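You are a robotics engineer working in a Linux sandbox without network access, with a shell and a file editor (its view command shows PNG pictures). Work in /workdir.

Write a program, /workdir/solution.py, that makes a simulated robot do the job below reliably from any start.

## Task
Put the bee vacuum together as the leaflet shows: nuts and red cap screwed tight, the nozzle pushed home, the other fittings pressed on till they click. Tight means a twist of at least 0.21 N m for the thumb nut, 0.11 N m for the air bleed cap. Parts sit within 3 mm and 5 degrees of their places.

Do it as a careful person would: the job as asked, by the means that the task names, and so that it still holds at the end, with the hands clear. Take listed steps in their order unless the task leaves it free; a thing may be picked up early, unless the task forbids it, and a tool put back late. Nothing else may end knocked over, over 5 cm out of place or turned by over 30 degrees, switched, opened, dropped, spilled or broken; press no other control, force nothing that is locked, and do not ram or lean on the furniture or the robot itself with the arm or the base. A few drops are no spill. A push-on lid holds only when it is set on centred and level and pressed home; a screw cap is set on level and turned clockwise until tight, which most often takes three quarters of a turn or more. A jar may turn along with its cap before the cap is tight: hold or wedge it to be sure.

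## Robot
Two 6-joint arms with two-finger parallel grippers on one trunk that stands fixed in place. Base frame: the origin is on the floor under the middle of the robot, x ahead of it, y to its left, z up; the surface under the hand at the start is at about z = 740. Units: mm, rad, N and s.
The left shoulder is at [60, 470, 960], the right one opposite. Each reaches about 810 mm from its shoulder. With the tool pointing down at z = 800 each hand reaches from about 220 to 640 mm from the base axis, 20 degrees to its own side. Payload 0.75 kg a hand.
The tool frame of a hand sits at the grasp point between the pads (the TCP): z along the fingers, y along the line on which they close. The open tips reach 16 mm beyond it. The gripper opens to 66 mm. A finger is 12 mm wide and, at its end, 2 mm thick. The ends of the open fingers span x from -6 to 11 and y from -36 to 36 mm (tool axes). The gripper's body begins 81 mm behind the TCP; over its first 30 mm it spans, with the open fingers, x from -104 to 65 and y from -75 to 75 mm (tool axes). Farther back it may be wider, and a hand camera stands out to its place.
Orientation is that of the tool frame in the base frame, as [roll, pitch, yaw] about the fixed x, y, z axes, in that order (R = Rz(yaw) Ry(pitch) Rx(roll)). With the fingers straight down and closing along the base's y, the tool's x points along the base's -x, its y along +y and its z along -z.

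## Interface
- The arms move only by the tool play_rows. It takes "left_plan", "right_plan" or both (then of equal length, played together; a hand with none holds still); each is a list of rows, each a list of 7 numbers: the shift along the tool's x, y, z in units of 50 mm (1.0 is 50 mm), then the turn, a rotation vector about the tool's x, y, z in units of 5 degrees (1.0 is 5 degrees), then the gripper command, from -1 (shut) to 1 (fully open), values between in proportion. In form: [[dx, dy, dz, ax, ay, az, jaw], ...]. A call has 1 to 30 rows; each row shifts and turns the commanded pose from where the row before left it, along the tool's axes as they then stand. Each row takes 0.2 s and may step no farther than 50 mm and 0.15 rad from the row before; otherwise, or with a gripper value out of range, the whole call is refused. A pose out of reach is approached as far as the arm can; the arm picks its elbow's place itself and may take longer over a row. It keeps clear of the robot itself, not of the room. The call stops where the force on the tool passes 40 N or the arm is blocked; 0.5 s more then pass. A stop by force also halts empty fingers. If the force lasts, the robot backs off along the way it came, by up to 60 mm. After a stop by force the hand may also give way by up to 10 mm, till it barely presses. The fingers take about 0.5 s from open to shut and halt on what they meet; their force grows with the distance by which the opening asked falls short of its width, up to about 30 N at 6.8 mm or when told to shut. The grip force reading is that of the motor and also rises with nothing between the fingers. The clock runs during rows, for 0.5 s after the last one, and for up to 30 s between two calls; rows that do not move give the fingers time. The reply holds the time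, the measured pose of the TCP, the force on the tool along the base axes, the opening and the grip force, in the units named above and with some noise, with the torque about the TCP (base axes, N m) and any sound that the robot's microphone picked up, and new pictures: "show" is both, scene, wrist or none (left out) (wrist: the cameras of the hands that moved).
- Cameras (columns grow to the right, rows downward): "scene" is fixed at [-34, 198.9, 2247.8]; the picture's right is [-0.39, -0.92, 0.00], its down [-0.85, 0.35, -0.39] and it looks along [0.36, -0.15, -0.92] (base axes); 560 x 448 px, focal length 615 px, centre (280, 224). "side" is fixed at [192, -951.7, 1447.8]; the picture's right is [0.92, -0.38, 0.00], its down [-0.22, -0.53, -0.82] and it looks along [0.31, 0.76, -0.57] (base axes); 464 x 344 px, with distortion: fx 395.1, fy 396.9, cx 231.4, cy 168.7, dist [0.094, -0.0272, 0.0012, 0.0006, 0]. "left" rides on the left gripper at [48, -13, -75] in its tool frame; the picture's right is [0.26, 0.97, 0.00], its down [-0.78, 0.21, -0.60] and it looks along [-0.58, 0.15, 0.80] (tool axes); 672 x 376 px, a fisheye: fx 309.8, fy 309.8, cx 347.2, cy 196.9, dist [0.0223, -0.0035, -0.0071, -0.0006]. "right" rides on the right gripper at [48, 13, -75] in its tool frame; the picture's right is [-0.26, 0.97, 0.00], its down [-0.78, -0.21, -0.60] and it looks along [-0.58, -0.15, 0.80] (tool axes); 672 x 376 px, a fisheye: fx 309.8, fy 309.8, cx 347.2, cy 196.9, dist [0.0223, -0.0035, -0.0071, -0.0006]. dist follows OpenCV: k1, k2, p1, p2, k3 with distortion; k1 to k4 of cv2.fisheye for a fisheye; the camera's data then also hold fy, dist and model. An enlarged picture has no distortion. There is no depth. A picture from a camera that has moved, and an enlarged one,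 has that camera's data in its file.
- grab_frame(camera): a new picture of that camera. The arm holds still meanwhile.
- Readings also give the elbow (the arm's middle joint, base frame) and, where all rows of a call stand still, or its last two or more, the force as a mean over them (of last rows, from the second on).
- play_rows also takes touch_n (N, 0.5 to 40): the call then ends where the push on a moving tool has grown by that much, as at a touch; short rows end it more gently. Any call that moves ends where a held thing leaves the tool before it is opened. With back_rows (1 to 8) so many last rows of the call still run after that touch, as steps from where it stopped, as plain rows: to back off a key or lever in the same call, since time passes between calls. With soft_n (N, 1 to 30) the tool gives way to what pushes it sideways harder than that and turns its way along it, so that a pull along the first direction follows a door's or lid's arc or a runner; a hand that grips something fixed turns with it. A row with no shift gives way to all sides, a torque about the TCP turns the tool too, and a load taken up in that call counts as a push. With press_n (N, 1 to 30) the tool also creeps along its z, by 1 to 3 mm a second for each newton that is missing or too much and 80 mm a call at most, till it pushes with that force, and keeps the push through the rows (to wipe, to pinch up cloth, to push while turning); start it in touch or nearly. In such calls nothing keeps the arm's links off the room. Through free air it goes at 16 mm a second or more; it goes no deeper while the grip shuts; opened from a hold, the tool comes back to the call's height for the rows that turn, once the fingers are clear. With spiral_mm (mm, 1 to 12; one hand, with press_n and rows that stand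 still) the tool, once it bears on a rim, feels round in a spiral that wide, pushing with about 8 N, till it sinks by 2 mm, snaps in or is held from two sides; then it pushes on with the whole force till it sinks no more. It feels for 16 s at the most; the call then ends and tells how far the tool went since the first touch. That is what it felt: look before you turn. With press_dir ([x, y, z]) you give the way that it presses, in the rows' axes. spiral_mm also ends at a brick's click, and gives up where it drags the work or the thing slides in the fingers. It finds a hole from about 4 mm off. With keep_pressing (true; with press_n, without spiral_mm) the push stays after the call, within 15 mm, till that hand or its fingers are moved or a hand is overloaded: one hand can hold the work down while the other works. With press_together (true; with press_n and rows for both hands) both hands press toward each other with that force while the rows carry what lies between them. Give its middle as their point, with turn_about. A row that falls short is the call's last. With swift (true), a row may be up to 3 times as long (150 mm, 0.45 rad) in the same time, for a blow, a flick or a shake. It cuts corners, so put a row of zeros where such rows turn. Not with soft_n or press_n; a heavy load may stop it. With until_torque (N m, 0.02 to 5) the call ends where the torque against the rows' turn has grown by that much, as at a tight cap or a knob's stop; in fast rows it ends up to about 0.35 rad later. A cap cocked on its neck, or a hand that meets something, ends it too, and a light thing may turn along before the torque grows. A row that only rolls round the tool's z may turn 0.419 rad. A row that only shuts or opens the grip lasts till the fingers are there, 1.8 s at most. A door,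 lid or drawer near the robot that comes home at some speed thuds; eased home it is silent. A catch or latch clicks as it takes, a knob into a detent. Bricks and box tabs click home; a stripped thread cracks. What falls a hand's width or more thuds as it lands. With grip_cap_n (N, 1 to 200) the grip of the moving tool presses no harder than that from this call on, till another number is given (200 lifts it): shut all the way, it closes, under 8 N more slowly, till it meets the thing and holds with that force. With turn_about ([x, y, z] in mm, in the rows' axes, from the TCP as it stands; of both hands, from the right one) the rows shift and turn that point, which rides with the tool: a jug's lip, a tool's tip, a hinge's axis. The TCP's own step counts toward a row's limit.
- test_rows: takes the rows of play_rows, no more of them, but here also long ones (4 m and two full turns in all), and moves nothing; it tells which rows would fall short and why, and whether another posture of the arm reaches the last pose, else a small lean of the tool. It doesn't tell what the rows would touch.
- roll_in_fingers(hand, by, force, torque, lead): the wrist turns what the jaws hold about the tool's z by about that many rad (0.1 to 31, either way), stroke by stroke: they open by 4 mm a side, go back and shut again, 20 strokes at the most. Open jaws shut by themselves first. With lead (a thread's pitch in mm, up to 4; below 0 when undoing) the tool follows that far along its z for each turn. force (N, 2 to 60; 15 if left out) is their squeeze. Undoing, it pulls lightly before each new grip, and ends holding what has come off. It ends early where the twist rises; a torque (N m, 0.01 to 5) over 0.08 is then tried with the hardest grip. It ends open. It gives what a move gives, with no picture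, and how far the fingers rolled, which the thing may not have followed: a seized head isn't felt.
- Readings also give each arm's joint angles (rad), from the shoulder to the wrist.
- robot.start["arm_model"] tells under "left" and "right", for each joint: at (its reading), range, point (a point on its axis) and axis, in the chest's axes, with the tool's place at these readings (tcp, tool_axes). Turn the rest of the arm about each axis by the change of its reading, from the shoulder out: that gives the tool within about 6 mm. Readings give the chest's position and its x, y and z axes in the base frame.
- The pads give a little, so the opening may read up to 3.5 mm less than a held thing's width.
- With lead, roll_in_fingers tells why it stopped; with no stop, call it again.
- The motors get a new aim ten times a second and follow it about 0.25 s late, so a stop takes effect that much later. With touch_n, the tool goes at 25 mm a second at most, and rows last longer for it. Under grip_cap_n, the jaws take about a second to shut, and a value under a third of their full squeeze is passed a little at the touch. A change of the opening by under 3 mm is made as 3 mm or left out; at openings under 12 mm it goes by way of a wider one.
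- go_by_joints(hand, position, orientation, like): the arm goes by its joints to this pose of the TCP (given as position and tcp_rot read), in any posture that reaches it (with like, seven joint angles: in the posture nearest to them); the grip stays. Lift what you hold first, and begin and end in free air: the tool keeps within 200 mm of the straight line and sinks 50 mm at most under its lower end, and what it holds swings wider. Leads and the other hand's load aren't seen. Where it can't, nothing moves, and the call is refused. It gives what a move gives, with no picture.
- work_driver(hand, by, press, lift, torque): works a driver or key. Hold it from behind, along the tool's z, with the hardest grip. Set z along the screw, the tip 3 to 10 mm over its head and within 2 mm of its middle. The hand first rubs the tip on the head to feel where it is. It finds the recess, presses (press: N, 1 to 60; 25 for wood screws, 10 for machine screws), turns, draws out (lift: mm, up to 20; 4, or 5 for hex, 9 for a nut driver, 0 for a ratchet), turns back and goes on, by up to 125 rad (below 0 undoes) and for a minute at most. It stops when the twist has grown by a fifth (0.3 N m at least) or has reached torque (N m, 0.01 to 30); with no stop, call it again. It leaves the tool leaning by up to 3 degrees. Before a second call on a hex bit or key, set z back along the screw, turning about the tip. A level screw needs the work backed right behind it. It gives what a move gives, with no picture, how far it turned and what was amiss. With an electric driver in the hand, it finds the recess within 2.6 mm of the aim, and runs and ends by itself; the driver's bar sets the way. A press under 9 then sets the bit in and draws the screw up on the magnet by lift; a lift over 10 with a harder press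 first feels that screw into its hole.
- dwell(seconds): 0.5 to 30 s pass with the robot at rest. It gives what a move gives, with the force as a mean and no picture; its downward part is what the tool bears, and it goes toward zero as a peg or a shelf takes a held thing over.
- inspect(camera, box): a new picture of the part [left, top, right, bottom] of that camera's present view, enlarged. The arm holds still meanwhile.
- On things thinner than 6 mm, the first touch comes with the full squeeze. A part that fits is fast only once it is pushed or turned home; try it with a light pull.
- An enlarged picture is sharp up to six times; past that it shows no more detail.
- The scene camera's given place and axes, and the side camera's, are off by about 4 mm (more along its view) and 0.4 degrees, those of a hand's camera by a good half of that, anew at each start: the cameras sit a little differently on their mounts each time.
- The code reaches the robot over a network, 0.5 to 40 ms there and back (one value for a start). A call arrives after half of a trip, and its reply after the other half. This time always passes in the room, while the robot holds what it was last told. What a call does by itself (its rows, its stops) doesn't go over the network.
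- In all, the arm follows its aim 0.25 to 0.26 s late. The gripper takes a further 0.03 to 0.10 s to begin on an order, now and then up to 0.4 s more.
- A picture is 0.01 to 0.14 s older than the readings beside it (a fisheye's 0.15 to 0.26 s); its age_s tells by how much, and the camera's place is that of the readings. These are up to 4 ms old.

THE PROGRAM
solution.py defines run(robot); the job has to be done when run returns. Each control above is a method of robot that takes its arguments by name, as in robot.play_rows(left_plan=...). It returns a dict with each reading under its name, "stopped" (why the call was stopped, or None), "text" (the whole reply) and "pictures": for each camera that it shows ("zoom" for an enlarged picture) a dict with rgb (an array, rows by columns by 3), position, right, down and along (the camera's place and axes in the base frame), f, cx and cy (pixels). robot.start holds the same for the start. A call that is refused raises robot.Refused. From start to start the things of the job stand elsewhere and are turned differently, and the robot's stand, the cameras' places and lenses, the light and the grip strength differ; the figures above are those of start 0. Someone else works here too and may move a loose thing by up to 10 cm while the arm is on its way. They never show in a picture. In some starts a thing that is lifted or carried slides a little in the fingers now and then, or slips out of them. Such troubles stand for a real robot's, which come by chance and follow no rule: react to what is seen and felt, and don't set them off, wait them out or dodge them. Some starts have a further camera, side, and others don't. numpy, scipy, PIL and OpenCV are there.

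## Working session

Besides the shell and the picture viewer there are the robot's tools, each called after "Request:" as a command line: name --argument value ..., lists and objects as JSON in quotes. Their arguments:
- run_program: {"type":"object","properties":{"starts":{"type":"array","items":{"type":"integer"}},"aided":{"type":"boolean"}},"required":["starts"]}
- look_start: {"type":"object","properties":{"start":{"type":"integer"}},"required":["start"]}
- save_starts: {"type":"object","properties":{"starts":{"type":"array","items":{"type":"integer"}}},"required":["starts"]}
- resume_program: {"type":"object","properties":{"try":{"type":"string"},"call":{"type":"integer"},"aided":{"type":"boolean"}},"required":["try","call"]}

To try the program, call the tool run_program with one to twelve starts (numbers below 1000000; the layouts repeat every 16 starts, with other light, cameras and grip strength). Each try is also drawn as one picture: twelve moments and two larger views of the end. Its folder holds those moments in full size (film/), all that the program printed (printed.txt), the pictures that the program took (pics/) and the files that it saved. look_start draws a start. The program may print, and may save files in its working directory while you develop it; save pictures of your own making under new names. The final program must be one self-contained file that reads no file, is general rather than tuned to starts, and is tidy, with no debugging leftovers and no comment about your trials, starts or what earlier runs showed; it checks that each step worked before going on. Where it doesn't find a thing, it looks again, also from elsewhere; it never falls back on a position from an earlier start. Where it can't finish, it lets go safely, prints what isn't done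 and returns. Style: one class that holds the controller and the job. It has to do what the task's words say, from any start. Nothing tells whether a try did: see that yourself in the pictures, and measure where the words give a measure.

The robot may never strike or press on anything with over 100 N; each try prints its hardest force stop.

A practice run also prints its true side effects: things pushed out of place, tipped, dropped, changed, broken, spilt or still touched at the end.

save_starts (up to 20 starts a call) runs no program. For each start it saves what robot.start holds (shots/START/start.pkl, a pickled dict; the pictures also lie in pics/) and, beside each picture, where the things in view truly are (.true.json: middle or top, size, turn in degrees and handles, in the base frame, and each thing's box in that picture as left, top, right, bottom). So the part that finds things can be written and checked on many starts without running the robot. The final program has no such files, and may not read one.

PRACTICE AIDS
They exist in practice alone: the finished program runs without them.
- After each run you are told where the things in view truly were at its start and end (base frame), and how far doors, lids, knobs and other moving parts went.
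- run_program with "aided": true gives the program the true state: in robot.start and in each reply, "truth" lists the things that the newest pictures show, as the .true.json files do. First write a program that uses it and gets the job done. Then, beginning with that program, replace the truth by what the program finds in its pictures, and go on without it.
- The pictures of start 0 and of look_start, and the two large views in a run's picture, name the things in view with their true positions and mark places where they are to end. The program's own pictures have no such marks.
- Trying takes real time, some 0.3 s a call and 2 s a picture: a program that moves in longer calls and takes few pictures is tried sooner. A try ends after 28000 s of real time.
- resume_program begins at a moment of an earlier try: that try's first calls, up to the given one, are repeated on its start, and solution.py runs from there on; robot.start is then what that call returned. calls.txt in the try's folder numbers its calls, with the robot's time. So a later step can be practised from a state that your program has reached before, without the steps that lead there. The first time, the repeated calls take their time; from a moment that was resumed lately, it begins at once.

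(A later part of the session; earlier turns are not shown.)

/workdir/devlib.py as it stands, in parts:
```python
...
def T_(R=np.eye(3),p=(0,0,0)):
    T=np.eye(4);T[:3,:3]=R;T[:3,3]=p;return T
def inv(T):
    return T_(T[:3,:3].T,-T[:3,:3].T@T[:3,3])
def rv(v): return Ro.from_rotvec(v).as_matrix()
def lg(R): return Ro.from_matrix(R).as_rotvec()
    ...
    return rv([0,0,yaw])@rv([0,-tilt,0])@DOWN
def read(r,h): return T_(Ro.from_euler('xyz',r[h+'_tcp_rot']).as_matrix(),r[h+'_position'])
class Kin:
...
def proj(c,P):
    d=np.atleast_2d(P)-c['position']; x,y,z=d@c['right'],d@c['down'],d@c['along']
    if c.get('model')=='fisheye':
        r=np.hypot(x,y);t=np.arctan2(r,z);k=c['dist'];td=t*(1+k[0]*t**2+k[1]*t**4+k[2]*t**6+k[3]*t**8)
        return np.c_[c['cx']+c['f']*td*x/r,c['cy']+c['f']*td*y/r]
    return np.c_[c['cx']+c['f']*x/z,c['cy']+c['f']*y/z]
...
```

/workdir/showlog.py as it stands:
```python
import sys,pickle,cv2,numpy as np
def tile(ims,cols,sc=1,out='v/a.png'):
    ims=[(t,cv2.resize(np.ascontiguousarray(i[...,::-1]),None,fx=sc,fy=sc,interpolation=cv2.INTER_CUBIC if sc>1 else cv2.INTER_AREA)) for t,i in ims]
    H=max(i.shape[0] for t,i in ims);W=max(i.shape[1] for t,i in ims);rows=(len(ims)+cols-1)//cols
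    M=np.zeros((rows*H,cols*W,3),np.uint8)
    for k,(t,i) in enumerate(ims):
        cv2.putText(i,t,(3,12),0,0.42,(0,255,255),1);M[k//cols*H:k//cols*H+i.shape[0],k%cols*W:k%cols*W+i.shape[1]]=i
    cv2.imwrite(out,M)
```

Request:
run_program --starts '[0,7,12,20]' --aided true

```text
start 0: the program ran to its end; ended at 125 s after 134 calls; force stops 0; side effects: none; picture: runs/005_start0/film.png
truly, at the start (base frame, mm): vacuum can middle [457.0, -60.0, 808.0], turned -169.0 degrees; mesh catch cage middle [682.0, 128.0, 790.0], turned 149.0 degrees; seal ring middle [367.0, 169.0, 744.0], turned -90.0 degrees; vacuum top plate middle [383.0, -322.0, 753.0], turned -87.0 degrees; fan filter middle [457.0, 313.0, 749.0], turned 53.0 degrees; suction nozzle middle [450.0, -484.0, 765.0], turned -90.0 degrees; catch cage top middle [644.0, 307.0, 751.0], turned 71.0 degrees; thumb nut middle [388.0, 314.0, 748.0], turned 174.0 degrees; thumb nut middle [397.0, 400.0, 748.0], turned 158.0 degrees; thumb nut middle [439.0, 467.0, 748.0], turned 8.0 degrees; air bleed cap middle [302.0, 358.0, 748.0], turned 124.0 degrees; fan motor middle [556.0, -244.0, 777.0], turned -42.0 degrees; exhaust muffler middle [572.0, -363.0, 753.0], turned -143.0 degrees; battery pack middle [627.0, 3.0, 765.0], turned 91.0 degrees; inlet elbow middle [656.0, -545.0, 761.0], turned -68.0 degrees
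truly, at the end (base frame, mm): vacuum can middle [457.0, -60.0, 808.0], turned -169.0 degrees; mesh catch cage middle [682.0, 128.0, 790.0], turned 149.0 degrees; seal ring middle [367.0, 169.0, 744.0], turned -90.0 degrees; vacuum top plate middle [383.0, -322.0, 753.0], turned -87.0 degrees; fan filter middle [457.0, 313.0, 749.0], turned 53.0 degrees; suction nozzle middle [450.0, -484.0, 765.0], turned -90.0 degrees; catch cage top middle [644.0, 307.0, 751.0], turned 71.0 degrees; thumb nut middle [388.0, 314.0, 748.0], turned 174.0 degrees; thumb nut middle [397.0, 400.0, 748.0], turned 158.0 degrees; thumb nut middle [439.0, 467.0, 748.0], turned 8.0 degrees; air bleed cap middle [302.0, 358.0, 748.0], turned 124.0 degrees; fan motor middle [556.0, -244.0, 777.0], turned -42.0 degrees; exhaust muffler middle [572.0, -363.0, 753.0], turned -143.0 degrees; battery pack middle [627.0, 3.0, 765.0], turned 91.0 degrees; inlet elbow middle [656.0, -545.0, 761.0], turned -68.0 degrees; bee vacuum leaflet middle [809.0, -220.0, 873.0], turned -84.0 degrees

start 7: the program ran to its end; ended at 123 s after 134 calls; force stops 0; side effects: none; picture: runs/005_start7/film.png
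truly, at the start (base frame, mm): vacuum can middle [387.0, -129.0, 808.0], turned -86.0 degrees; mesh catch cage middle [519.0, 63.0, 790.0], turned -98.0 degrees; seal ring middle [329.0, 141.0, 744.0], turned -86.0 degrees; vacuum top plate middle [334.0, -382.0, 753.0], turned -91.0 degrees; fan filter middle [303.0, 422.0, 749.0], turned 35.0 degrees; suction nozzle middle [400.0, -534.0, 765.0], turned -90.0 degrees; catch cage top middle [647.0, 229.0, 751.0], turned -21.0 degrees; thumb nut middle [345.0, 316.0, 748.0], turned -141.0 degrees; thumb nut middle [398.0, 261.0, 748.0], turned 79.0 degrees; thumb nut middle [500.0, 362.0, 748.0], turned -95.0 degrees; air bleed cap middle [370.0, 381.0, 748.0], turned -101.0 degrees; fan motor middle [568.0, -143.0, 777.0], turned -136.0 degrees; exhaust muffler middle [574.0, -251.0, 753.0], turned 120.0 degrees; battery pack middle [649.0, -221.0, 765.0], turned 15.0 degrees; inlet elbow middle [618.0, -601.0, 761.0], turned -23.0 degrees
truly, at the end (base frame, mm): vacuum can middle [387.0, -129.0, 808.0], turned -86.0 degrees; mesh catch cage middle [519.0, 63.0, 790.0], turned -98.0 degrees; seal ring middle [329.0, 141.0, 744.0], turned -86.0 degrees; vacuum top plate middle [334.0, -382.0, 753.0], turned -91.0 degrees; fan filter middle [303.0, 422.0, 749.0], turned 35.0 degrees; suction nozzle middle [400.0, -534.0, 765.0], turned -90.0 degrees; catch cage top middle [647.0, 229.0, 751.0], turned -21.0 degrees; thumb nut middle [345.0, 316.0, 748.0], turned -141.0 degrees; thumb nut middle [398.0, 261.0, 748.0], turned 79.0 degrees; thumb nut middle [500.0, 362.0, 748.0], turned -95.0 degrees; air bleed cap middle [370.0, 381.0, 748.0], turned -101.0 degrees; fan motor middle [568.0, -143.0, 777.0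], turned -136.0 degrees; exhaust muffler middle [574.0, -251.0, 753.0], turned 120.0 degrees; battery pack middle [649.0, -221.0, 765.0], turned 15.0 degrees; inlet elbow middle [618.0, -601.0, 761.0], turned -23.0 degrees

start 12: the program ran to its end; ended at 122 s after 134 calls; force stops 0; side effects: none; picture: runs/005_start12/film.png
truly, at the start (base frame, mm): vacuum can middle [409.0, -63.0, 808.0], turned -93.0 degrees; mesh catch cage middle [640.0, 67.0, 790.0], turned -4.0 degrees; seal ring middle [332.0, 152.0, 744.0], turned -92.0 degrees; vacuum top plate middle [353.0, -327.0, 753.0], turned -85.0 degrees; fan filter middle [288.0, 320.0, 749.0], turned -69.0 degrees; suction nozzle middle [400.0, -484.0, 765.0], turned -90.0 degrees; catch cage top middle [532.0, 308.0, 751.0], turned 77.0 degrees; thumb nut middle [410.0, 361.0, 748.0], turned 57.0 degrees; thumb nut middle [374.0, 513.0, 748.0], turned -99.0 degrees; thumb nut middle [373.0, 303.0, 748.0], turned -124.0 degrees; air bleed cap middle [367.0, 425.0, 748.0], turned -96.0 degrees; fan motor middle [589.0, -75.0, 777.0], turned -146.0 degrees; exhaust muffler middle [567.0, -219.0, 753.0], turned 39.0 degrees; battery pack middle [536.0, -355.0, 765.0], turned 110.0 degrees; inlet elbow middle [544.0, -573.0, 761.0], turned 94.0 degrees
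truly, at the end (base frame, mm): vacuum can middle [409.0, -63.0, 808.0], turned -93.0 degrees; mesh catch cage middle [640.0, 67.0, 790.0], turned -4.0 degrees; seal ring middle [332.0, 152.0, 744.0], turned -92.0 degrees; vacuum top plate middle [353.0, -327.0, 753.0], turned -85.0 degrees; fan filter middle [288.0, 320.0, 749.0], turned -69.0 degrees; suction nozzle middle [400.0, -484.0, 765.0], turned -90.0 degrees; catch cage top middle [532.0, 308.0, 751.0], turned 77.0 degrees; thumb nut middle [410.0, 361.0, 748.0], turned 57.0 degrees; thumb nut middle [374.0, 513.0, 748.0], turned -99.0 degrees; thumb nut middle [373.0, 303.0, 748.0], turned -124.0 degrees; air bleed cap middle [367.0, 425.0, 748.0], turned -96.0 degrees; fan motor middle [589.0, -75.0, 777.0], turned -146.0 degrees; exhaust muffler middle [567.0, -219.0, 753.0], turned 39.0 degrees; battery pack middle [536.0, -355.0, 765.0], turned 110.0 degrees; inlet elbow middle [544.0, -573.0, 761.0], turned 94.0 degrees

start 20: the program ran to its end; ended at 121 s after 134 calls; force stops 0; side effects: none; picture: runs/005_start20/film.png
truly, at the start (base frame, mm): vacuum can middle [392.0, -127.0, 808.0], turned -173.0 degrees; mesh catch cage middle [659.0, 71.0, 790.0], turned -175.0 degrees; seal ring middle [392.0, 157.0, 744.0], turned -83.0 degrees; vacuum top plate middle [388.0, -362.0, 753.0], turned -87.0 degrees; fan filter middle [411.0, 303.0, 749.0], turned 109.0 degrees; suction nozzle middle [450.0, -534.0, 765.0], turned -90.0 degrees; catch cage top middle [570.0, 236.0, 751.0], turned -72.0 degrees; thumb nut middle [527.0, 50.0, 748.0], turned 92.0 degrees; thumb nut middle [456.0, 396.0, 748.0], turned -51.0 degrees; thumb nut middle [268.0, 64.0,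 748.0], turned -101.0 degrees; air bleed cap middle [554.0, 350.0, 748.0], turned -16.0 degrees; fan motor middle [684.0, -578.0, 777.0], turned 127.0 degrees; exhaust muffler middle [356.0, -574.0, 753.0], turned -10.0 degrees; battery pack middle [583.0, -134.0, 765.0], turned -6.0 degrees; inlet elbow middle [524.0, -667.0, 761.0], turned 33.0 degrees; bee vacuum leaflet middle [818.0, -306.0, 873.0], turned -92.0 degrees
truly, at the end (base frame, mm): vacuum can middle [392.0, -127.0, 808.0], turned -173.0 degrees; mesh catch cage middle [659.0, 71.0, 790.0], turned -175.0 degrees; seal ring middle [392.0, 157.0, 744.0], turned -83.0 degrees; vacuum top plate middle [388.0, -362.0, 753.0], turned -87.0 degrees; fan filter middle [411.0, 303.0, 749.0], turned 109.0 degrees; suction nozzle middle [450.0, -534.0, 765.0], turned -90.0 degrees; catch cage top middle [570.0, 236.0, 751.0], turned -72.0 degrees; thumb nut middle [527.0, 50.0, 748.0], turned 92.0 degrees; thumb nut middle [456.0, 396.0, 748.0], turned -51.0 degrees; thumb nut middle [268.0, 64.0, 748.0], turned -101.0 degrees; air bleed cap middle [554.0, 350.0, 748.0], turned -16.0 degrees; fan motor middle [684.0, -578.0, 777.0], turned 127.0 degrees; exhaust muffler middle [356.0, -574.0, 753.0], turned -10.0 degrees; battery pack middle [583.0, -134.0, 765.0], turned -6.0 degrees; inlet elbow middle [524.0, -667.0, 761.0], turned 33.0 degrees
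```

```bash
cd /workdir; python3 - <<'E'
from showlog import *
from devlib import *
log=pickle.load(open('runs/005_start0/log.pkl','rb'))[0]
tile([(str(i),log[i]['pic']['rgb']) for i in (0,1,2,3,34,35,36,37)],4,0.68)
# orthophotos from the scene zoom for first dimension guesses
def ortho(c,cen,z,yaw,half,sc):
    g=(np.arange(int(2*half*sc))/sc-half); X,Y=np.meshgrid(g,-g)
    P=np.c_[X.ravel(),Y.ravel(),0*X.ravel()]@rv([0,0,np.radians(yaw)]).T+[cen[0],cen[1],z]
    u=proj(c,P).astype(np.float32).reshape(len(g),len(g),2)
    im=cv2.remap(c['rgb'],u[...,0]-.5,u[...,1]-.5,cv2.INTER_CUBIC)
    for k in range(-120,121,20):
        a=int((k+half)*sc); 
        for j in range(-120,121,20): cv2.circle(im,(a,int((j+half)*sc)),1 if k or j else 3,(255,0,0),-1)
    return im
log,tr,_=pickle.load(open('runs/004_start13/log.pkl','rb'))
L={l['tag']:l['pic'] for l in log}
tile([(n,ortho(L['scene '+n],tr[n]['centre'],z,tr[n]['yaw'],125,3)) for n,z in(('vacuum top plate',746),('vacuum can',855))],2,1,'v/b.png')
E
```

```text
(no output)
```

View /workdir/v/a.png

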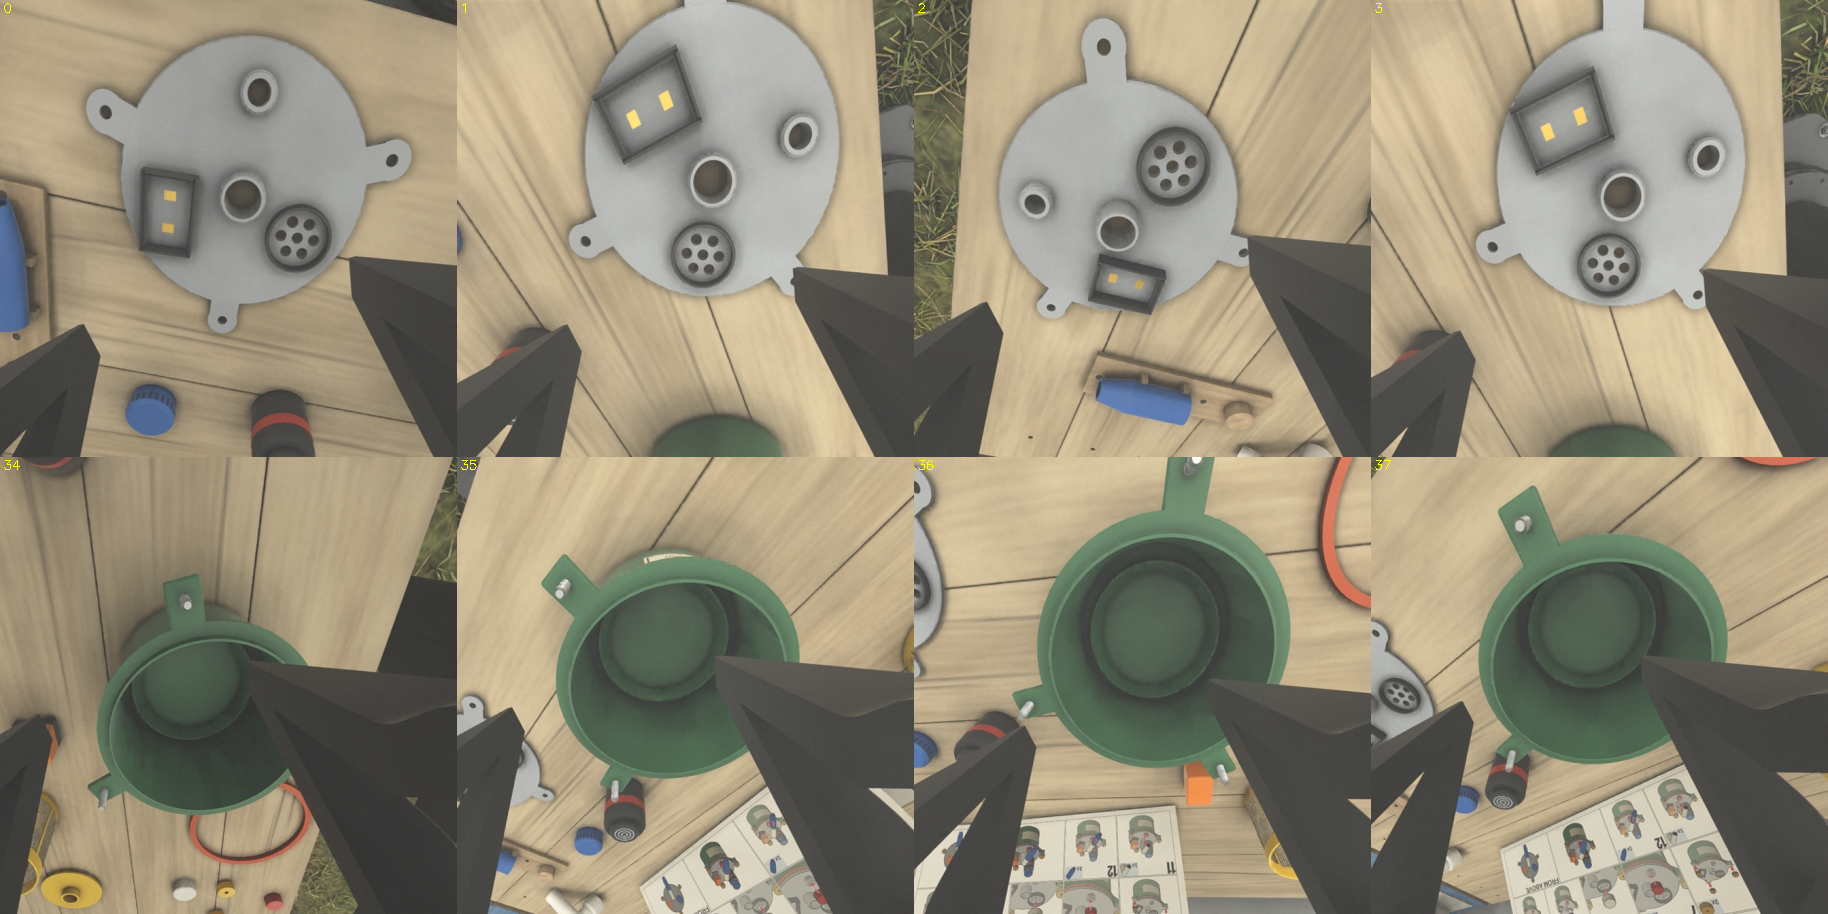

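View /workdir/v/b.png

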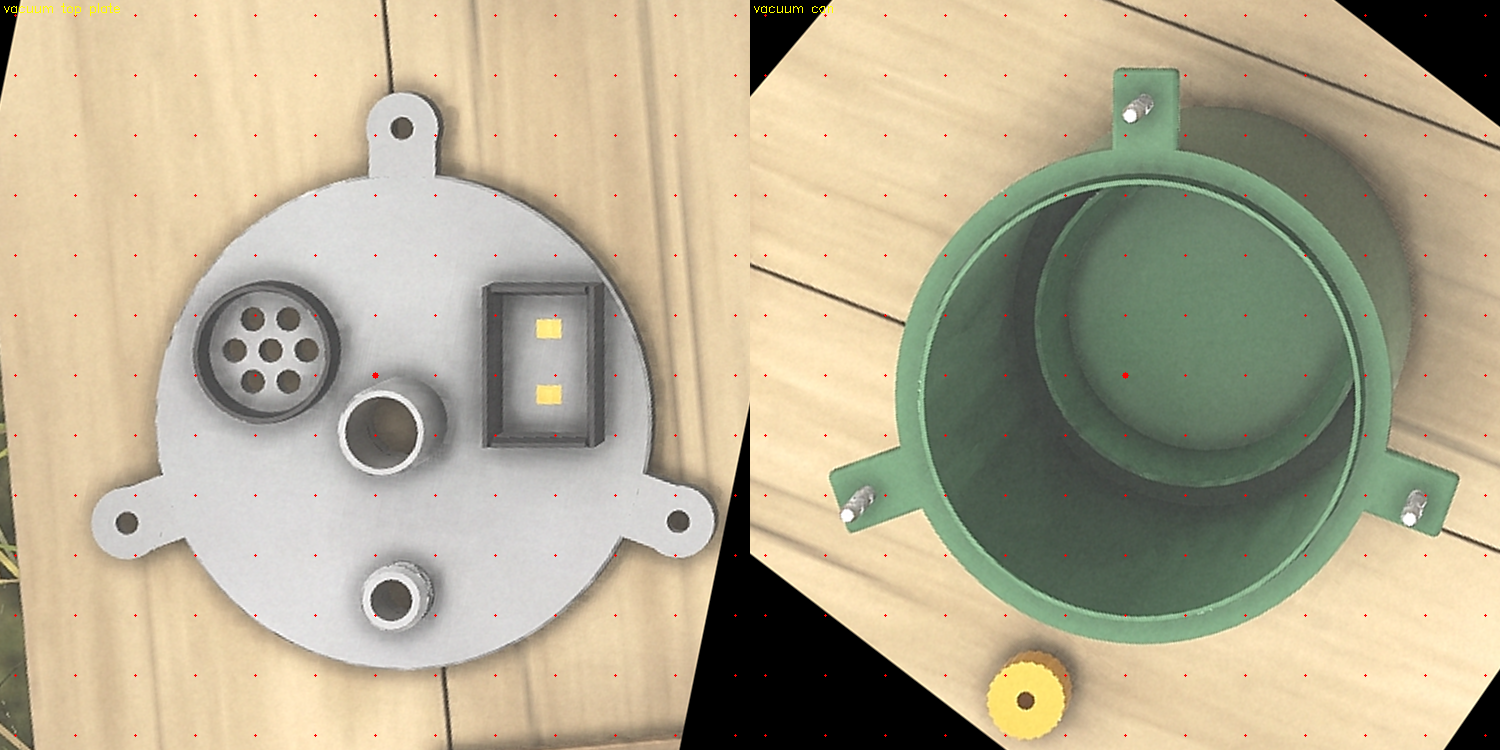

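```bash
cd /workdir; cat > fitlib.py <<'E'
import numpy as np, cv2
from devlib import T_,inv,rv,lg
def app(T,P): return P@T[:3,:3].T+T[:3,3]
def at(x=0,y=0,z=0,yaw=0): return T_(rv([0,0,yaw]),[x,y,z])
I4=np.eye(4)
class Shape:
    def __init__(s): s.P=[];s.D=[];s.sides=[];s.tubes=[];s.boxes=[]
    def ring(s,r,z,F=I4,n=None,a0=0,a1=2*np.pi):
        n=n or 40
        a=a0+(np.arange(n)+.5)/n*(a1-a0)
        s.P.append(app(F,np.c_[r*np.cos(a),r*np.sin(a),0*a+z]));s.D.append(np.c_[-np.sin(a),np.cos(a),0*a]@F[:3,:3].T)
    def line(s,p,q,F=I4,n=10):
        p,q=np.array(p,float),np.array(q,float);t=(np.arange(n)[:,None]+1)/(n+1)
        s.P.append(app(F,p+t*(q-p)));s.D.append(np.tile(F[:3,:3]@(q-p)/np.linalg.norm(q-p),(n,1)))
    def side(s,r0,z0,r1,z1,F=I4,n=8): s.sides.append((r0,z0,r1,z1,F,n))
    def tube(s,ro,ri,z0,z1,F=I4): s.tubes.append((ro,ri,z0,z1,inv(F)))
    def box(s,lo,hi,F=I4): s.boxes.append((np.array(lo,float),np.array(hi,float),inv(F)))
    def samples(s,eye):
        P,D=list(s.P),list(s.D);ok=[np.ones(len(p),bool) for p in P]
        for r0,z0,r1,z1,F,n in s.sides:
            e=app(inv(F),eye);d=np.hypot(*e[:2]);k=(r1-r0)/(z1-z0)
            c=(r0+k*(e[2]-z0))/max(d,1e-6);t=(np.arange(n)[:,None]+1)/(n+1)
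            for sg in(1,-1):
                a=np.arctan2(e[1],e[0])+sg*np.arccos(np.clip(c,-1,1))
                p=np.array([r0*np.cos(a),r0*np.sin(a),z0]);q=np.array([r1*np.cos(a),r1*np.sin(a),z1])
                P.append(app(F,p+t*(q-p)));D.append(np.tile(F[:3,:3]@(q-p)/np.linalg.norm(q-p),(n,1)));ok.append(np.full(n,abs(c)<0.95))
        return np.vstack(P),np.vstack(D),np.concatenate(ok)
    def hides(s,P,eye,m=0.25):
        hid=np.zeros(len(P),bool)
        for ro,ri,z0,z1,G in s.tubes:
            p=app(G,P);d=app(G,eye)-p;dz=np.where(abs(d[:,2])<1e-6,1e-6,d[:,2])
            a,b=(z0+m-p[:,2])/dz,(z1-m-p[:,2])/dz
            t0,t1=np.maximum(np.minimum(a,b),0),np.minimum(np.maximum(a,b),1)
            tm=np.clip(-(p[:,0]*d[:,0]+p[:,1]*d[:,1])/(d[:,0]**2+d[:,1]**2+1e-9),t0,t1)
            r=[np.hypot(p[:,0]+t*d[:,0],p[:,1]+t*d[:,1]) for t in(t0,t1,tm)]
            hid|=(t1>t0)&(r[2]<ro-m)&(np.maximum(r[0],r[1])>ri+m)
        for lo,hi,G in s.boxes:
            p=app(G,P);d=app(G,eye)-p;d=np.where(abs(d)<1e-6,1e-6,d);a,b=(lo+m-p)/d,(hi-m-p)/d
            hid|=np.maximum(np.minimum(a,b).max(1),0)<np.minimum(np.maximum(a,b).min(1),1)
        return hid
class View:
    def __init__(s,c):
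        s.rgb=c['rgb'];s.f=c['f'];s.c=np.array([c['cx'],c['cy']])-0.5
        from scipy.spatial.transform import Rotation as Ro
        s.T=T_(Ro.from_matrix(np.c_[c['right'],c['down'],c['along']]).as_matrix(),c['position'])
        s.img=np.log(cv2.GaussianBlur(s.rgb.astype(np.float32),(0,0),0.8)+25)
        s.free=np.ones(s.rgb.shape[:2],np.uint8)
    def px(s,X): return s.c+s.f*X[...,:2]/np.maximum(X[...,2:],1)
    def inside(s,u,m=3):
        H,W=s.free.shape;ok=(u[...,0]>m)&(u[...,0]<W-1-m)&(u[...,1]>m)&(u[...,1]<H-1-m)
        return ok&(s.free[np.clip(u[...,1],0,H-1).astype(int),np.clip(u[...,0],0,W-1).astype(int)]>0)
    def edges(s,shape,T,others=()):
        eye=inv(T)[:3,3];P,D,ok=shape.samples(eye);ok&=~shape.hides(P,eye)
        X=app(T,P);u=s.px(X);t=s.px(X+0.1*D@T[:3,:3].T)-u;t/=np.linalg.norm(t,axis=1)[:,None]+1e-9
        for o,To in others: ok&=~o.hides(app(inv(To),X),inv(To)[:3,3])
        return P,u,np.c_[-t[:,1],t[:,0]],ok&(X[:,2]>10)
    def match(s,u,n,L):
        k=np.arange(-int(L)-3,int(L)+4);t=np.c_[n[:,1],-n[:,0]]
        pr=0
        for o in(-2,0,2):
            g=(u[:,None]+k[None,:,None]*n[:,None]+o*t[:,None]).astype(np.float32)
            pr=pr+cv2.remap(s.img,g[...,0],g[...,1],cv2.INTER_LINEAR,borderMode=cv2.BORDER_REPLICATE)/3
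        g=np.linalg.norm(pr[:,2:]-pr[:,:-2],axis=2);k=k[1:-1]
        c=g[:,1:-1];pk=(c>=g[:,:-2])&(c>g[:,2:])&(c>0.045)
        sc=pk*np.sqrt(np.minimum(c,0.5))*np.exp(-0.5*(k[1:-1]/(0.6*L))**2)
        j=sc.argmax(1)+1;i=np.arange(len(u));a,b,c=g[i,j-1],g[i,j],g[i,j+1]
        return k[j]+np.clip(0.5*(a-c)/np.minimum(a-2*b+c,-1e-6),-.5,.5),np.where(sc.max(1)>0,np.minimum(b/0.15,1),0)
    def search(s,shape,T,moves,others=(),blur=3):
        P,u,n,ok=s.edges(shape,T,others);P,n=P[ok],n[ok]
        im=cv2.resize(s.img,None,fx=.5,fy=.5,interpolation=cv2.INTER_AREA)
        gx,gy=cv2.Sobel(im,-1,1,0)/4,cv2.Sobel(im,-1,0,1)/4
        A,B,C=(gx*gx).sum(2),(gx*gy).sum(2),(gy*gy).sum(2);tot=np.sqrt(A+C)+1e-6
        maps=[]
        for a in np.arange(8)*np.pi/8:
            c2=(A*np.cos(a)**2+2*B*np.cos(a)*np.sin(a)+C*np.sin(a)**2)/tot**2
            m=np.minimum(tot/0.35,1)*c2**4
            maps.append(cv2.GaussianBlur(cv2.dilate(m.astype(np.float32),np.ones((blur,blur))),(0,0),blur/2))
        maps=np.array(maps);b=np.round(np.arctan2(n[:,1],n[:,0])/(np.pi/8)).astype(int)%8
        Ts=T@moves;X=np.einsum('kij,nj->kni',Ts[:,:3,:3],P)+Ts[:,None,:3,3];U=s.px(X);v=s.inside(U);U=np.where(v[...,None],U/2,0).astype(int)
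        sc=np.where(v,maps[b[None],U[...,1],U[...,0]],0.12).mean(1)
        return Ts[sc.argmax()],sc.max()
    def fit(s,shape,T,Ls=(12,8,5,3,2.5),sig=(30,30,30,.2,.2,.2),others=(),T0=None):
        T0=T if T0 is None else T0;W=np.diag(1/np.array(sig,float)**2)
        for L in Ls:
            P,u,n,ok=s.edges(shape,T,others);ok&=s.inside(u);idx=np.nonzero(ok)[0];P,u,n=P[ok],u[ok],n[ok]
            if len(P)<8: return T,0,None
            d,w=s.match(u,n,L);tgt=(u*n).sum(1)+d
            for it in range(4):
                X=app(T,P);r=tgt-(s.px(X)*n).sum(1)
                g=s.f/X[:,2:]*np.c_[n,-(n*X[:,:2]).sum(1)/X[:,2]]@T[:3,:3]
                J=np.c_[g,np.cross(P,g)];ww=w/(1+(r/max(0.6,L*0.6/(1+it)))**2)/4
                E=inv(T)@T0;e=np.r_[E[:3,3],lg(E[:3,:3])]
                H=J.T@(J*ww[:,None])+W;x=np.linalg.solve(H,J.T@(ww*r)+W@e);T=T@T_(rv(x[3:]),x[:3])
        r=tgt-(s.px(app(T,P))*n).sum(1)
        return T,((abs(r)<1.2)&(w>0)).mean(),dict(idx=idx,n=n,tgt=tgt,w=w,r=r,H=H)
    def draw(s,shape,T,others=(),im=None):
        im=s.rgb.copy() if im is None else im;P,u,n,ok=s.edges(shape,T,others);ok&=s.inside(u);u,n=u[ok],n[ok]
        if len(u)==0: return im
        d,w=s.match(u,n,3)
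        for p,dd,ww in zip(u,d,w): cv2.circle(im,(int(p[0]*16),int(p[1]*16)),20,(0,255,0) if abs(dd)<1.2 and ww>0 else (255,0,255),-1,cv2.LINE_AA,4)
        return im
def grid(xs,ys,zs=(0,),yaws=(0,)):
    G=np.array(np.meshgrid(xs,ys,zs,yaws)).reshape(4,-1).T;M=np.tile(np.eye(4),(len(G),1,1));M[:,:3,3]=G[:,:3]
    c,s=np.cos(G[:,3]),np.sin(G[:,3]);M[:,0,0]=c;M[:,1,1]=c;M[:,0,1]=-s;M[:,1,0]=s
    return M
def bundle(make,par,free,views,Ts,rounds=3,verbose=True,Ls=(4,3,2.5),sig=(30,30,30,.2,.2,.2)):
    for rd in range(rounds):
        sh=make(par);var=[make({**par,k:par[k]+0.01}) for k in free];H=np.eye(len(free))*1.0;b=np.zeros(len(free));Q=[]
        for i,v in enumerate(views):
            Ts[i],q,m=v.fit(sh,Ts[i],Ls,sig=sig);Q.append(q)
            if m is None or q<0.25: continue
            T=Ts[i];eye=inv(T)[:3,3];P=sh.samples(eye)[0][m['idx']];X=app(T,P);n=m['n']
            g=v.f/X[:,2:]*np.c_[n,-(n*X[:,:2]).sum(1)/X[:,2]]@T[:3,:3];J=np.c_[g,np.cross(P,g)]
            Jp=np.array([((s2.samples(eye)[0][m['idx']]-P)*g).sum(1)/0.01 for s2 in var]).T
            w=m['w']/(1+(m['r']/(Ls[-1]*.5))**2);A=np.linalg.inv(J.T@(J*w[:,None])+np.diag(4/np.array(sig)**2));B=Jp.T@(J*w[:,None])
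            H+=Jp.T@(Jp*w[:,None])-B@A@B.T;b+=Jp.T@(w*m['r'])-B@A@(J.T@(w*m['r']))
        x=np.linalg.solve(H,b);par={**par,**{k:par[k]+d for k,d in zip(free,x)}}
    if verbose: print('q',np.round(np.percentile(Q,[0,10,50,90]),2),{k:round(float(par[k]),2) for k in free})
    return par,Ts,Q
E
cat > m_plate.py <<'E'
from fitlib import *; from showlog import *; from devlib import *
def plate(p):
    s=Shape();t=p['t']
    s.tube(p['R'],0,0,t)
    for a0,a1 in((100,190),(210,330),(350,440)): s.ring(p['R'],t,n=24,a0=np.radians(a0),a1=np.radians(a1))
    for a in(90,180+p['a'],360-p['a']):
        F=at(yaw=np.radians(a));G=F@at(98)
        s.ring(p['lug'],t,G,12,-1.5,1.5);s.ring(p['hole'],t,G,12)
        for y in(-1,1): s.line((82,y*p['lw'],t),(94,y*p['lw'],t),F,3)
    s.tube(p['so'],p['si'],t,p['sz']);s.ring(p['so'],p['sz']);s.ring(p['si'],p['sz']);s.side(p['so'],t,p['so'],p['sz'],n=4)
    F=at(p['mx'],p['my']);s.tube(p['mo'],p['mi'],t,p['mz'],F);s.ring(p['mo'],p['mz'],F);s.ring(p['mi'],t,F);s.ring(p['mo'],t,F)
    s.ring(p['h'],t,F,8)
    for k in range(6): s.ring(p['h'],t,F@at(yaw=k*np.pi/3)@at(p['hr']),8)
    F=at(0,p['ny']);s.tube(p['no'],p['ni'],t,p['nz'],F);s.ring(p['no'],p['nz'],F,20);s.ring(p['ni'],p['nz'],F,20)
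    F=at(p['bx'],p['by']);a,b,ai,bi=p['ba'],p['bb'],p['bai'],p['bbi']
    for sg in(-1,1):
        s.box((min(sg*ai,sg*a),-b,t),(max(sg*ai,sg*a),b,p['bz']),F);s.box((-a,min(sg*bi,sg*b),t),(a,max(sg*bi,sg*b),p['bz']),F)
        for x,y,z in((a,b,t),(a,b,p['bz']),(ai,bi,t)):
            s.line((sg*x,-y,z),(sg*x,y,z),F,8);s.line((-x,sg*y,z),(x,sg*y,z),F,6)
    return s
par=dict(t=6,R=82.5,a=20,lug=12,hole=3.7,lw=11,so=14.5,si=12,sz=26,mx=-44,my=23.5,mo=24,mi=21,mz=14,h=4,hr=12,ny=-56,no=10,ni=7,nz=18,bx=48.5,by=20,ba=19,bb=27,bai=16,bbi=24,bz=18)
if __name__=='__main__':
    views=[];Ts=[];meta=[]
    sh=plate(par)
    for s in(0,7,12,20):
        log,tr,_=pickle.load(open(f'runs/005_start{s}/log.pkl','rb'));t=tr['vacuum top plate']
        W=at(*t['centre'][:2],740,np.radians(t['yaw']))@at(0,-13.5)
        for i,l in enumerate(log[:34]):
            v=View(l['pic']);T=inv(v.T)@W
            g=np.arange(-36,37,3)
            T,sc=v.search(sh,T,grid(g,g,(-12,0,12),np.radians([-4,0,4])),blur=5)
            T,q,m=v.fit(sh,T,(16,12,8,6,4,3,2.5))
            views.append(v);Ts.append(T);meta.append((s,i,W))
    free=[k for k in par if k!='t']
    par,Ts,Q=bundle(plate,par,free,views,Ts,3,Ls=(5,4));par,Ts,Q=bundle(plate,par,free,views,Ts,2)
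    pickle.dump((par,Ts,meta,Q),open('plate.pkl','wb'))
    sh=plate(par);o=np.argsort(Q)
    tile([(str(meta[i][:2])+'%.2f'%Q[i],views[i].draw(sh,Ts[i])) for i in(o[0],o[8],o[70])],3,0.9)
E
time python3 m_plate.py
```

```text
q [0.74 0.85 0.92 0.95] {'R': 82.56, 'a': 19.95, 'lug': 12.04, 'hole': 3.47, 'lw': 11.19, 'so': 13.99, 'si': 11.68, 'sz': 26.56, 'mx': -44.0, 'my': 24.15, 'mo': 23.69, 'mi': 20.48, 'mz': 10.65, 'h': 3.76, 'hr': 12.01, 'ny': -56.91, 'no': 9.74, 'ni': 6.67, 'nz': 17.69, 'bx': 48.99, 'by': 20.0, 'ba': 18.53, 'bb': 26.49, 'bai': 15.75, 'bbi': 23.67, 'bz': 18.17}
q [0.77 0.85 0.93 0.96] {'R': 82.54, 'a': 19.96, 'lug': 12.03, 'hole': 3.48, 'lw': 11.19, 'so': 13.96, 'si': 11.69, 'sz': 26.47, 'mx': -44.01, 'my': 24.13, 'mo': 23.65, 'mi': 20.47, 'mz': 10.83, 'h': 3.76, 'hr': 12.01, 'ny': -56.92, 'no': 9.58, 'ni': 6.68, 'nz': 17.55, 'bx': 48.98, 'by': 19.99, 'ba': 18.51, 'bb': 26.48, 'bai': 15.64, 'bbi': 23.59, 'bz': 18.17}
real	1m17.348s
user	1m12.385s
sys	0m4.965s
```

View /workdir/v/a.png

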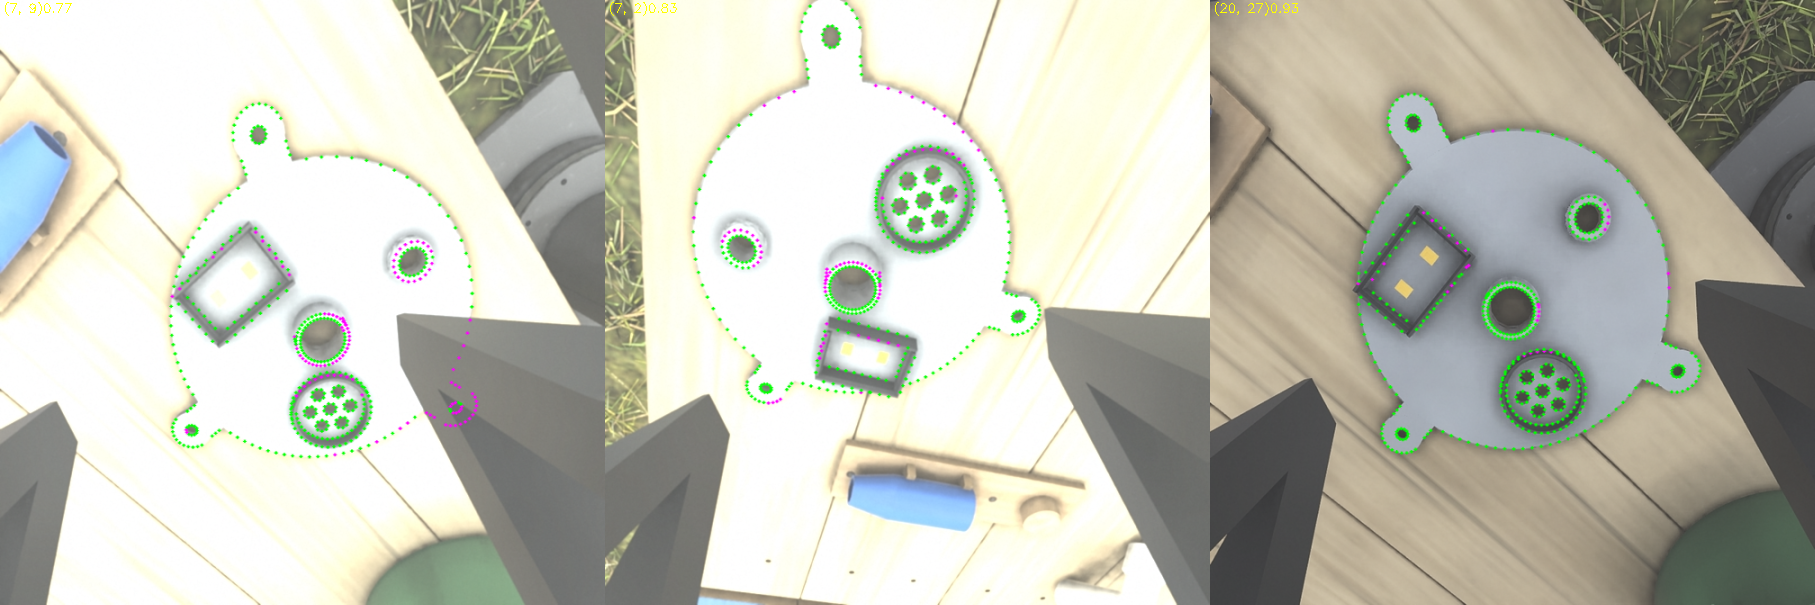

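```bash
cd /workdir; cat > an_err.py <<'E'
from fitlib import *; from devlib import *
from scipy.optimize import least_squares
np.set_printoptions(precision=2,suppress=True,linewidth=170)
par,Ts,meta,Q=pickle.load(open('plate.pkl','rb'))
for s in(0,7,12,20):
    log,tr,am=pickle.load(open(f'runs/005_start{s}/log.pkl','rb'));K=Kin(am['right'])
    D=[]
    for T,(ss,i,W) in zip(Ts,meta):
        if ss!=s: continue
        l=log[i];v=View(l['pic']);Tr=read(l['r'],'right');M=inv(Tr)@v.T
        Tt=W@inv(T)@inv(M);q,e=K.ik(Tr,q6(l['r'],'right'));qt,e=K.ik(Tt,q);qc,e=K.ik(l['cmd'],q)
        D.append((q,Tr,Tt,qt,qc,M))
        if s in(0,) and i<16: print(i,q,'dp',Tt[:3,3]-Tr[:3,3],'dr',np.degrees(lg(Tt[:3,:3]@Tr[:3,:3].T)),'dq',np.degrees(qt-q),'qk',np.degrees(q-q6(l['r'],'right')).round(1))
    dq=np.degrees([d[3]-d[0] for d in D]);print(s,'dq mean',dq.mean(0),'sd',dq.std(0))
    dq=np.degrees([d[4]-d[0] for d in D]);print('   cmd-meas mean',dq.mean(0),'sd',dq.std(0),'min',dq.min(0),'max',dq.max(0))
    dp=np.array([d[2][:3,3]-d[1][:3,3] for d in D]);dr=np.degrees([lg(d[2][:3,:3]@d[1][:3,:3].T) for d in D]);print('   dp',dp.mean(0),dp.std(0),'dr',dr.mean(0),dr.std(0))
    print('   M',np.mean([d[5] for d in D],0)[:3].round(4).tolist())
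    pickle.dump(D,open(f'err{s}.pkl','wb'))
E
python3 an_err.py
```

```text
0 [ 0.44 -0.04  1.92 -0.    1.28 -0.03] dp [-0.66  0.22  0.64] dr [-1.57 -0.27 -0.67] dq [ 0.99  0.16 -0.29 -1.55  0.6   2.12] qk [ 0.1  0.  -0.  -0.   0.1  0.1]
1 [ 0.45  0.13  1.85 -0.    1.19 -1.02] dp [-0.02 -1.94  0.71] dr [-1.23 -0.22 -0.55] dq [ 0.37  0.01 -0.15 -1.27  0.49  1.41] qk [-0.  -0.   0.   0.1 -0.   0.1]
2 [ 0.71  0.09  1.84 -0.11  1.26  1.72] dp [3.41 2.33 1.24] dr [-1.47 -0.34 -0.66] dq [ 0.62  1.16 -1.65 -1.27  1.39  1.57] qk [ 0.  -0.1 -0.  -0.  -0.   0. ]
3 [ 0.41  0.09  1.83  0.01  1.24 -1.11] dp [-0.47 -1.85  0.46] dr [-1.29 -0.24 -0.65] dq [ 0.45 -0.05 -0.02 -1.32  0.37  1.55] qk [ 0.  -0.   0.1 -0.1 -0.1  0.1]
4 [ 0.87  0.1   1.86 -0.29  1.26  1.87] dp [4.44 2.85 1.7 ] dr [-1.23 -0.62 -0.76] dq [ 0.39  1.3  -1.79 -1.1   1.43  1.22] qk [-0.   0.1 -0.1 -0.   0.  -0. ]
5 [ 0.77  0.17  1.77 -0.12  1.26  1.95] dp [4.24 2.36 1.36] dr [-1.38 -0.37 -0.66] dq [ 0.42  1.24 -1.88 -1.16  1.5   1.33] qk [ 0.   0.   0.1 -0.1 -0.   0. ]
6 [ 0.55 -0.04  1.92 -0.1   1.22  1.06] dp [1.6  2.02 0.85] dr [-1.58 -0.3  -0.71] dq [ 1.05  0.82 -1.04 -1.6   1.03  2.15] qk [-0.  0. -0.  0.  0. -0.]
7 [ 0.53  0.14  1.82 -0.06  1.22 -1.14] dp [ 0.95 -1.81  1.38] dr [-1.25 -0.34 -0.6 ] dq [ 0.34  0.14 -0.41 -1.26  0.71  1.37] qk [-0.  -0.   0.  -0.1 -0.   0.1]
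8 [ 0.4   0.11  1.84 -0.    1.21 -1.37] dp [ 0.14 -1.93  0.71] dr [-1.32 -0.16 -0.59] dq [ 0.4   0.08 -0.23 -1.33  0.54  1.47] qk [-0.1  0.  -0.  -0.1  0.1 -0.1]
9 [ 0.27 -0.05  1.96 -0.    1.26 -0.88] dp [-1.36 -0.54  0.91] dr [-1.6  -0.01 -0.62] dq [ 0.9  -0.04 -0.11 -1.57  0.61  2.03] qk [ 0.  -0.  -0.  -0.  -0.1  0.1]
10 [0.34 0.26 1.6  0.21 1.57 0.66] dp [0.12 1.27 0.71] dr [-1.99  0.15 -0.43] dq [ 0.91  0.48 -0.93 -1.37  0.9   2.  ] qk [-0.1 -0.   0.1 -0.1 -0.1 -0. ]
11 [ 0.45 -0.03  2.01  0.    1.19  0.43] dp [-0.05  1.46  0.67] dr [-1.65 -0.13 -0.51] dq [ 1.16  0.45 -0.65 -1.59  0.84  2.29] qk [-0.  -0.  -0.   0.1  0.  -0. ]
12 [ 0.29  0.11  1.79 -0.    1.26 -1.65] dp [-0.08 -1.69  1.24] dr [-1.48  0.03 -0.62] dq [ 0.5   0.12 -0.39 -1.45  0.75  1.58] qk [-0.   0.1 -0.  -0.1 -0.1  0.1]
13 [ 0.49 -0.1   2.1   0.    1.16  0.42] dp [0.44 1.3  0.93] dr [-1.6  -0.11 -0.49] dq [ 1.12  0.54 -0.78 -1.53  0.93  2.24] qk [-0.  -0.1  0.   0.  -0.1  0. ]
14 [ 0.57 -0.07  2.    0.    1.23  0.9 ] dp [1.68 1.78 0.92] dr [-1.59 -0.12 -0.59] dq [ 0.96  0.86 -1.15 -1.44  1.07  2.04] qk [ 0.   0.1 -0.  -0.1  0.  -0.1]
15 [ 0.38  0.09  1.88 -0.    1.19 -1.2 ] dp [-0.28 -1.6   0.58] dr [-1.4  -0.17 -0.58] dq [ 0.53  0.05 -0.16 -1.43  0.51  1.65] qk [-0.   0.   0.  -0.   0.1  0.1]
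0 dq mean [ 0.81  0.37 -0.61 -1.44  0.8   1.88] sd [0.27 0.37 0.48 0.13 0.27 0.31]
   cmd-meas mean [ 0.01 -0.71 -0.46  0.03  0.03 -0.08] sd [0.15 0.49 0.36 0.14 0.16 0.26] min [-0.23 -1.39 -1.01 -0.27 -0.3  -0.6 ] max [ 0.25 -0.05  0.1   0.42  0.47  0.27]
   dp [0.36 0.28 0.95] [1.35 1.42 0.47] dr [-1.54 -0.16 -0.57] [0.17 0.24 0.09]
   M [[-0.2565, -0.7756, -0.5767, 48.1943], [0.9665, -0.2053, -0.1538, 12.3597], [0.0009, -0.5969, 0.8023, -74.8291]]
7 dq mean [ 1.7   0.1  -1.06 -3.64  1.66 -0.36] sd [0.21 0.21 0.2  0.22 0.32 0.27]
   cmd-meas mean [ 0.   -0.55 -0.42  0.01  0.01 -0.01] sd [0.13 0.39 0.32 0.12 0.22 0.28] min [-0.31 -1.14 -0.91 -0.32 -0.49 -0.75] max [0.23 0.01 0.06 0.2  0.41 0.51]
   dp [ 1.42 -3.27  5.25] [1.82 1.82 0.97] dr [-3.38 -0.43  3.31] [0.33 0.66 0.18]
   M [[-0.2575, -0.7756, -0.5763, 46.9667], [0.9663, -0.2067, -0.1535, 12.744], [-0.0, -0.5964, 0.8027, -74.8554]]
12 dq mean [-1.74 -0.64 -0.23  4.02  1.5  -0.51] sd [0.56 0.57 0.73 0.17 0.25 0.62]
   cmd-meas mean [-0.01 -0.67 -0.37  0.06 -0.07 -0.  ] sd [0.17 0.46 0.31 0.15 0.14 0.28] min [-0.28 -1.44 -0.83 -0.39 -0.34 -0.47] max [ 0.31 -0.1   0.05  0.35  0.22  0.53]
   dp [-5.18  1.78  5.02] [2.5  3.41 1.37] dr [ 3.07  2.22 -2.64] [0.4  0.45 0.2 ]
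   M [[-0.2556, -0.7758, -0.5769, 47.0327], [0.9668, -0.2058, -0.1516, 12.6523], [-0.0011, -0.5965, 0.8026, -74.8489]]
20 dq mean [-1.61 -0.27  1.58  3.53 -2.44  2.59] sd [0.2  0.31 0.34 0.17 0.24 0.3 ]
   cmd-meas mean [-0.02 -0.7  -0.47  0.08  0.01 -0.01] sd [0.13 0.54 0.45 0.14 0.22 0.27] min [-0.29 -1.54 -1.02 -0.21 -0.29 -0.52] max [ 0.26 -0.06  0.17  0.5   0.5   0.44]
   dp [-0.5   2.07 -6.  ] [1.5  0.97 0.89] dr [ 3.32  0.   -5.53] [0.33 0.31 0.19]
   M [[-0.2552, -0.7758, -0.5771, 47.6578], [0.9669, -0.2052, -0.1518, 13.3169], [-0.0007, -0.5967, 0.8025, -74.8143]]
```

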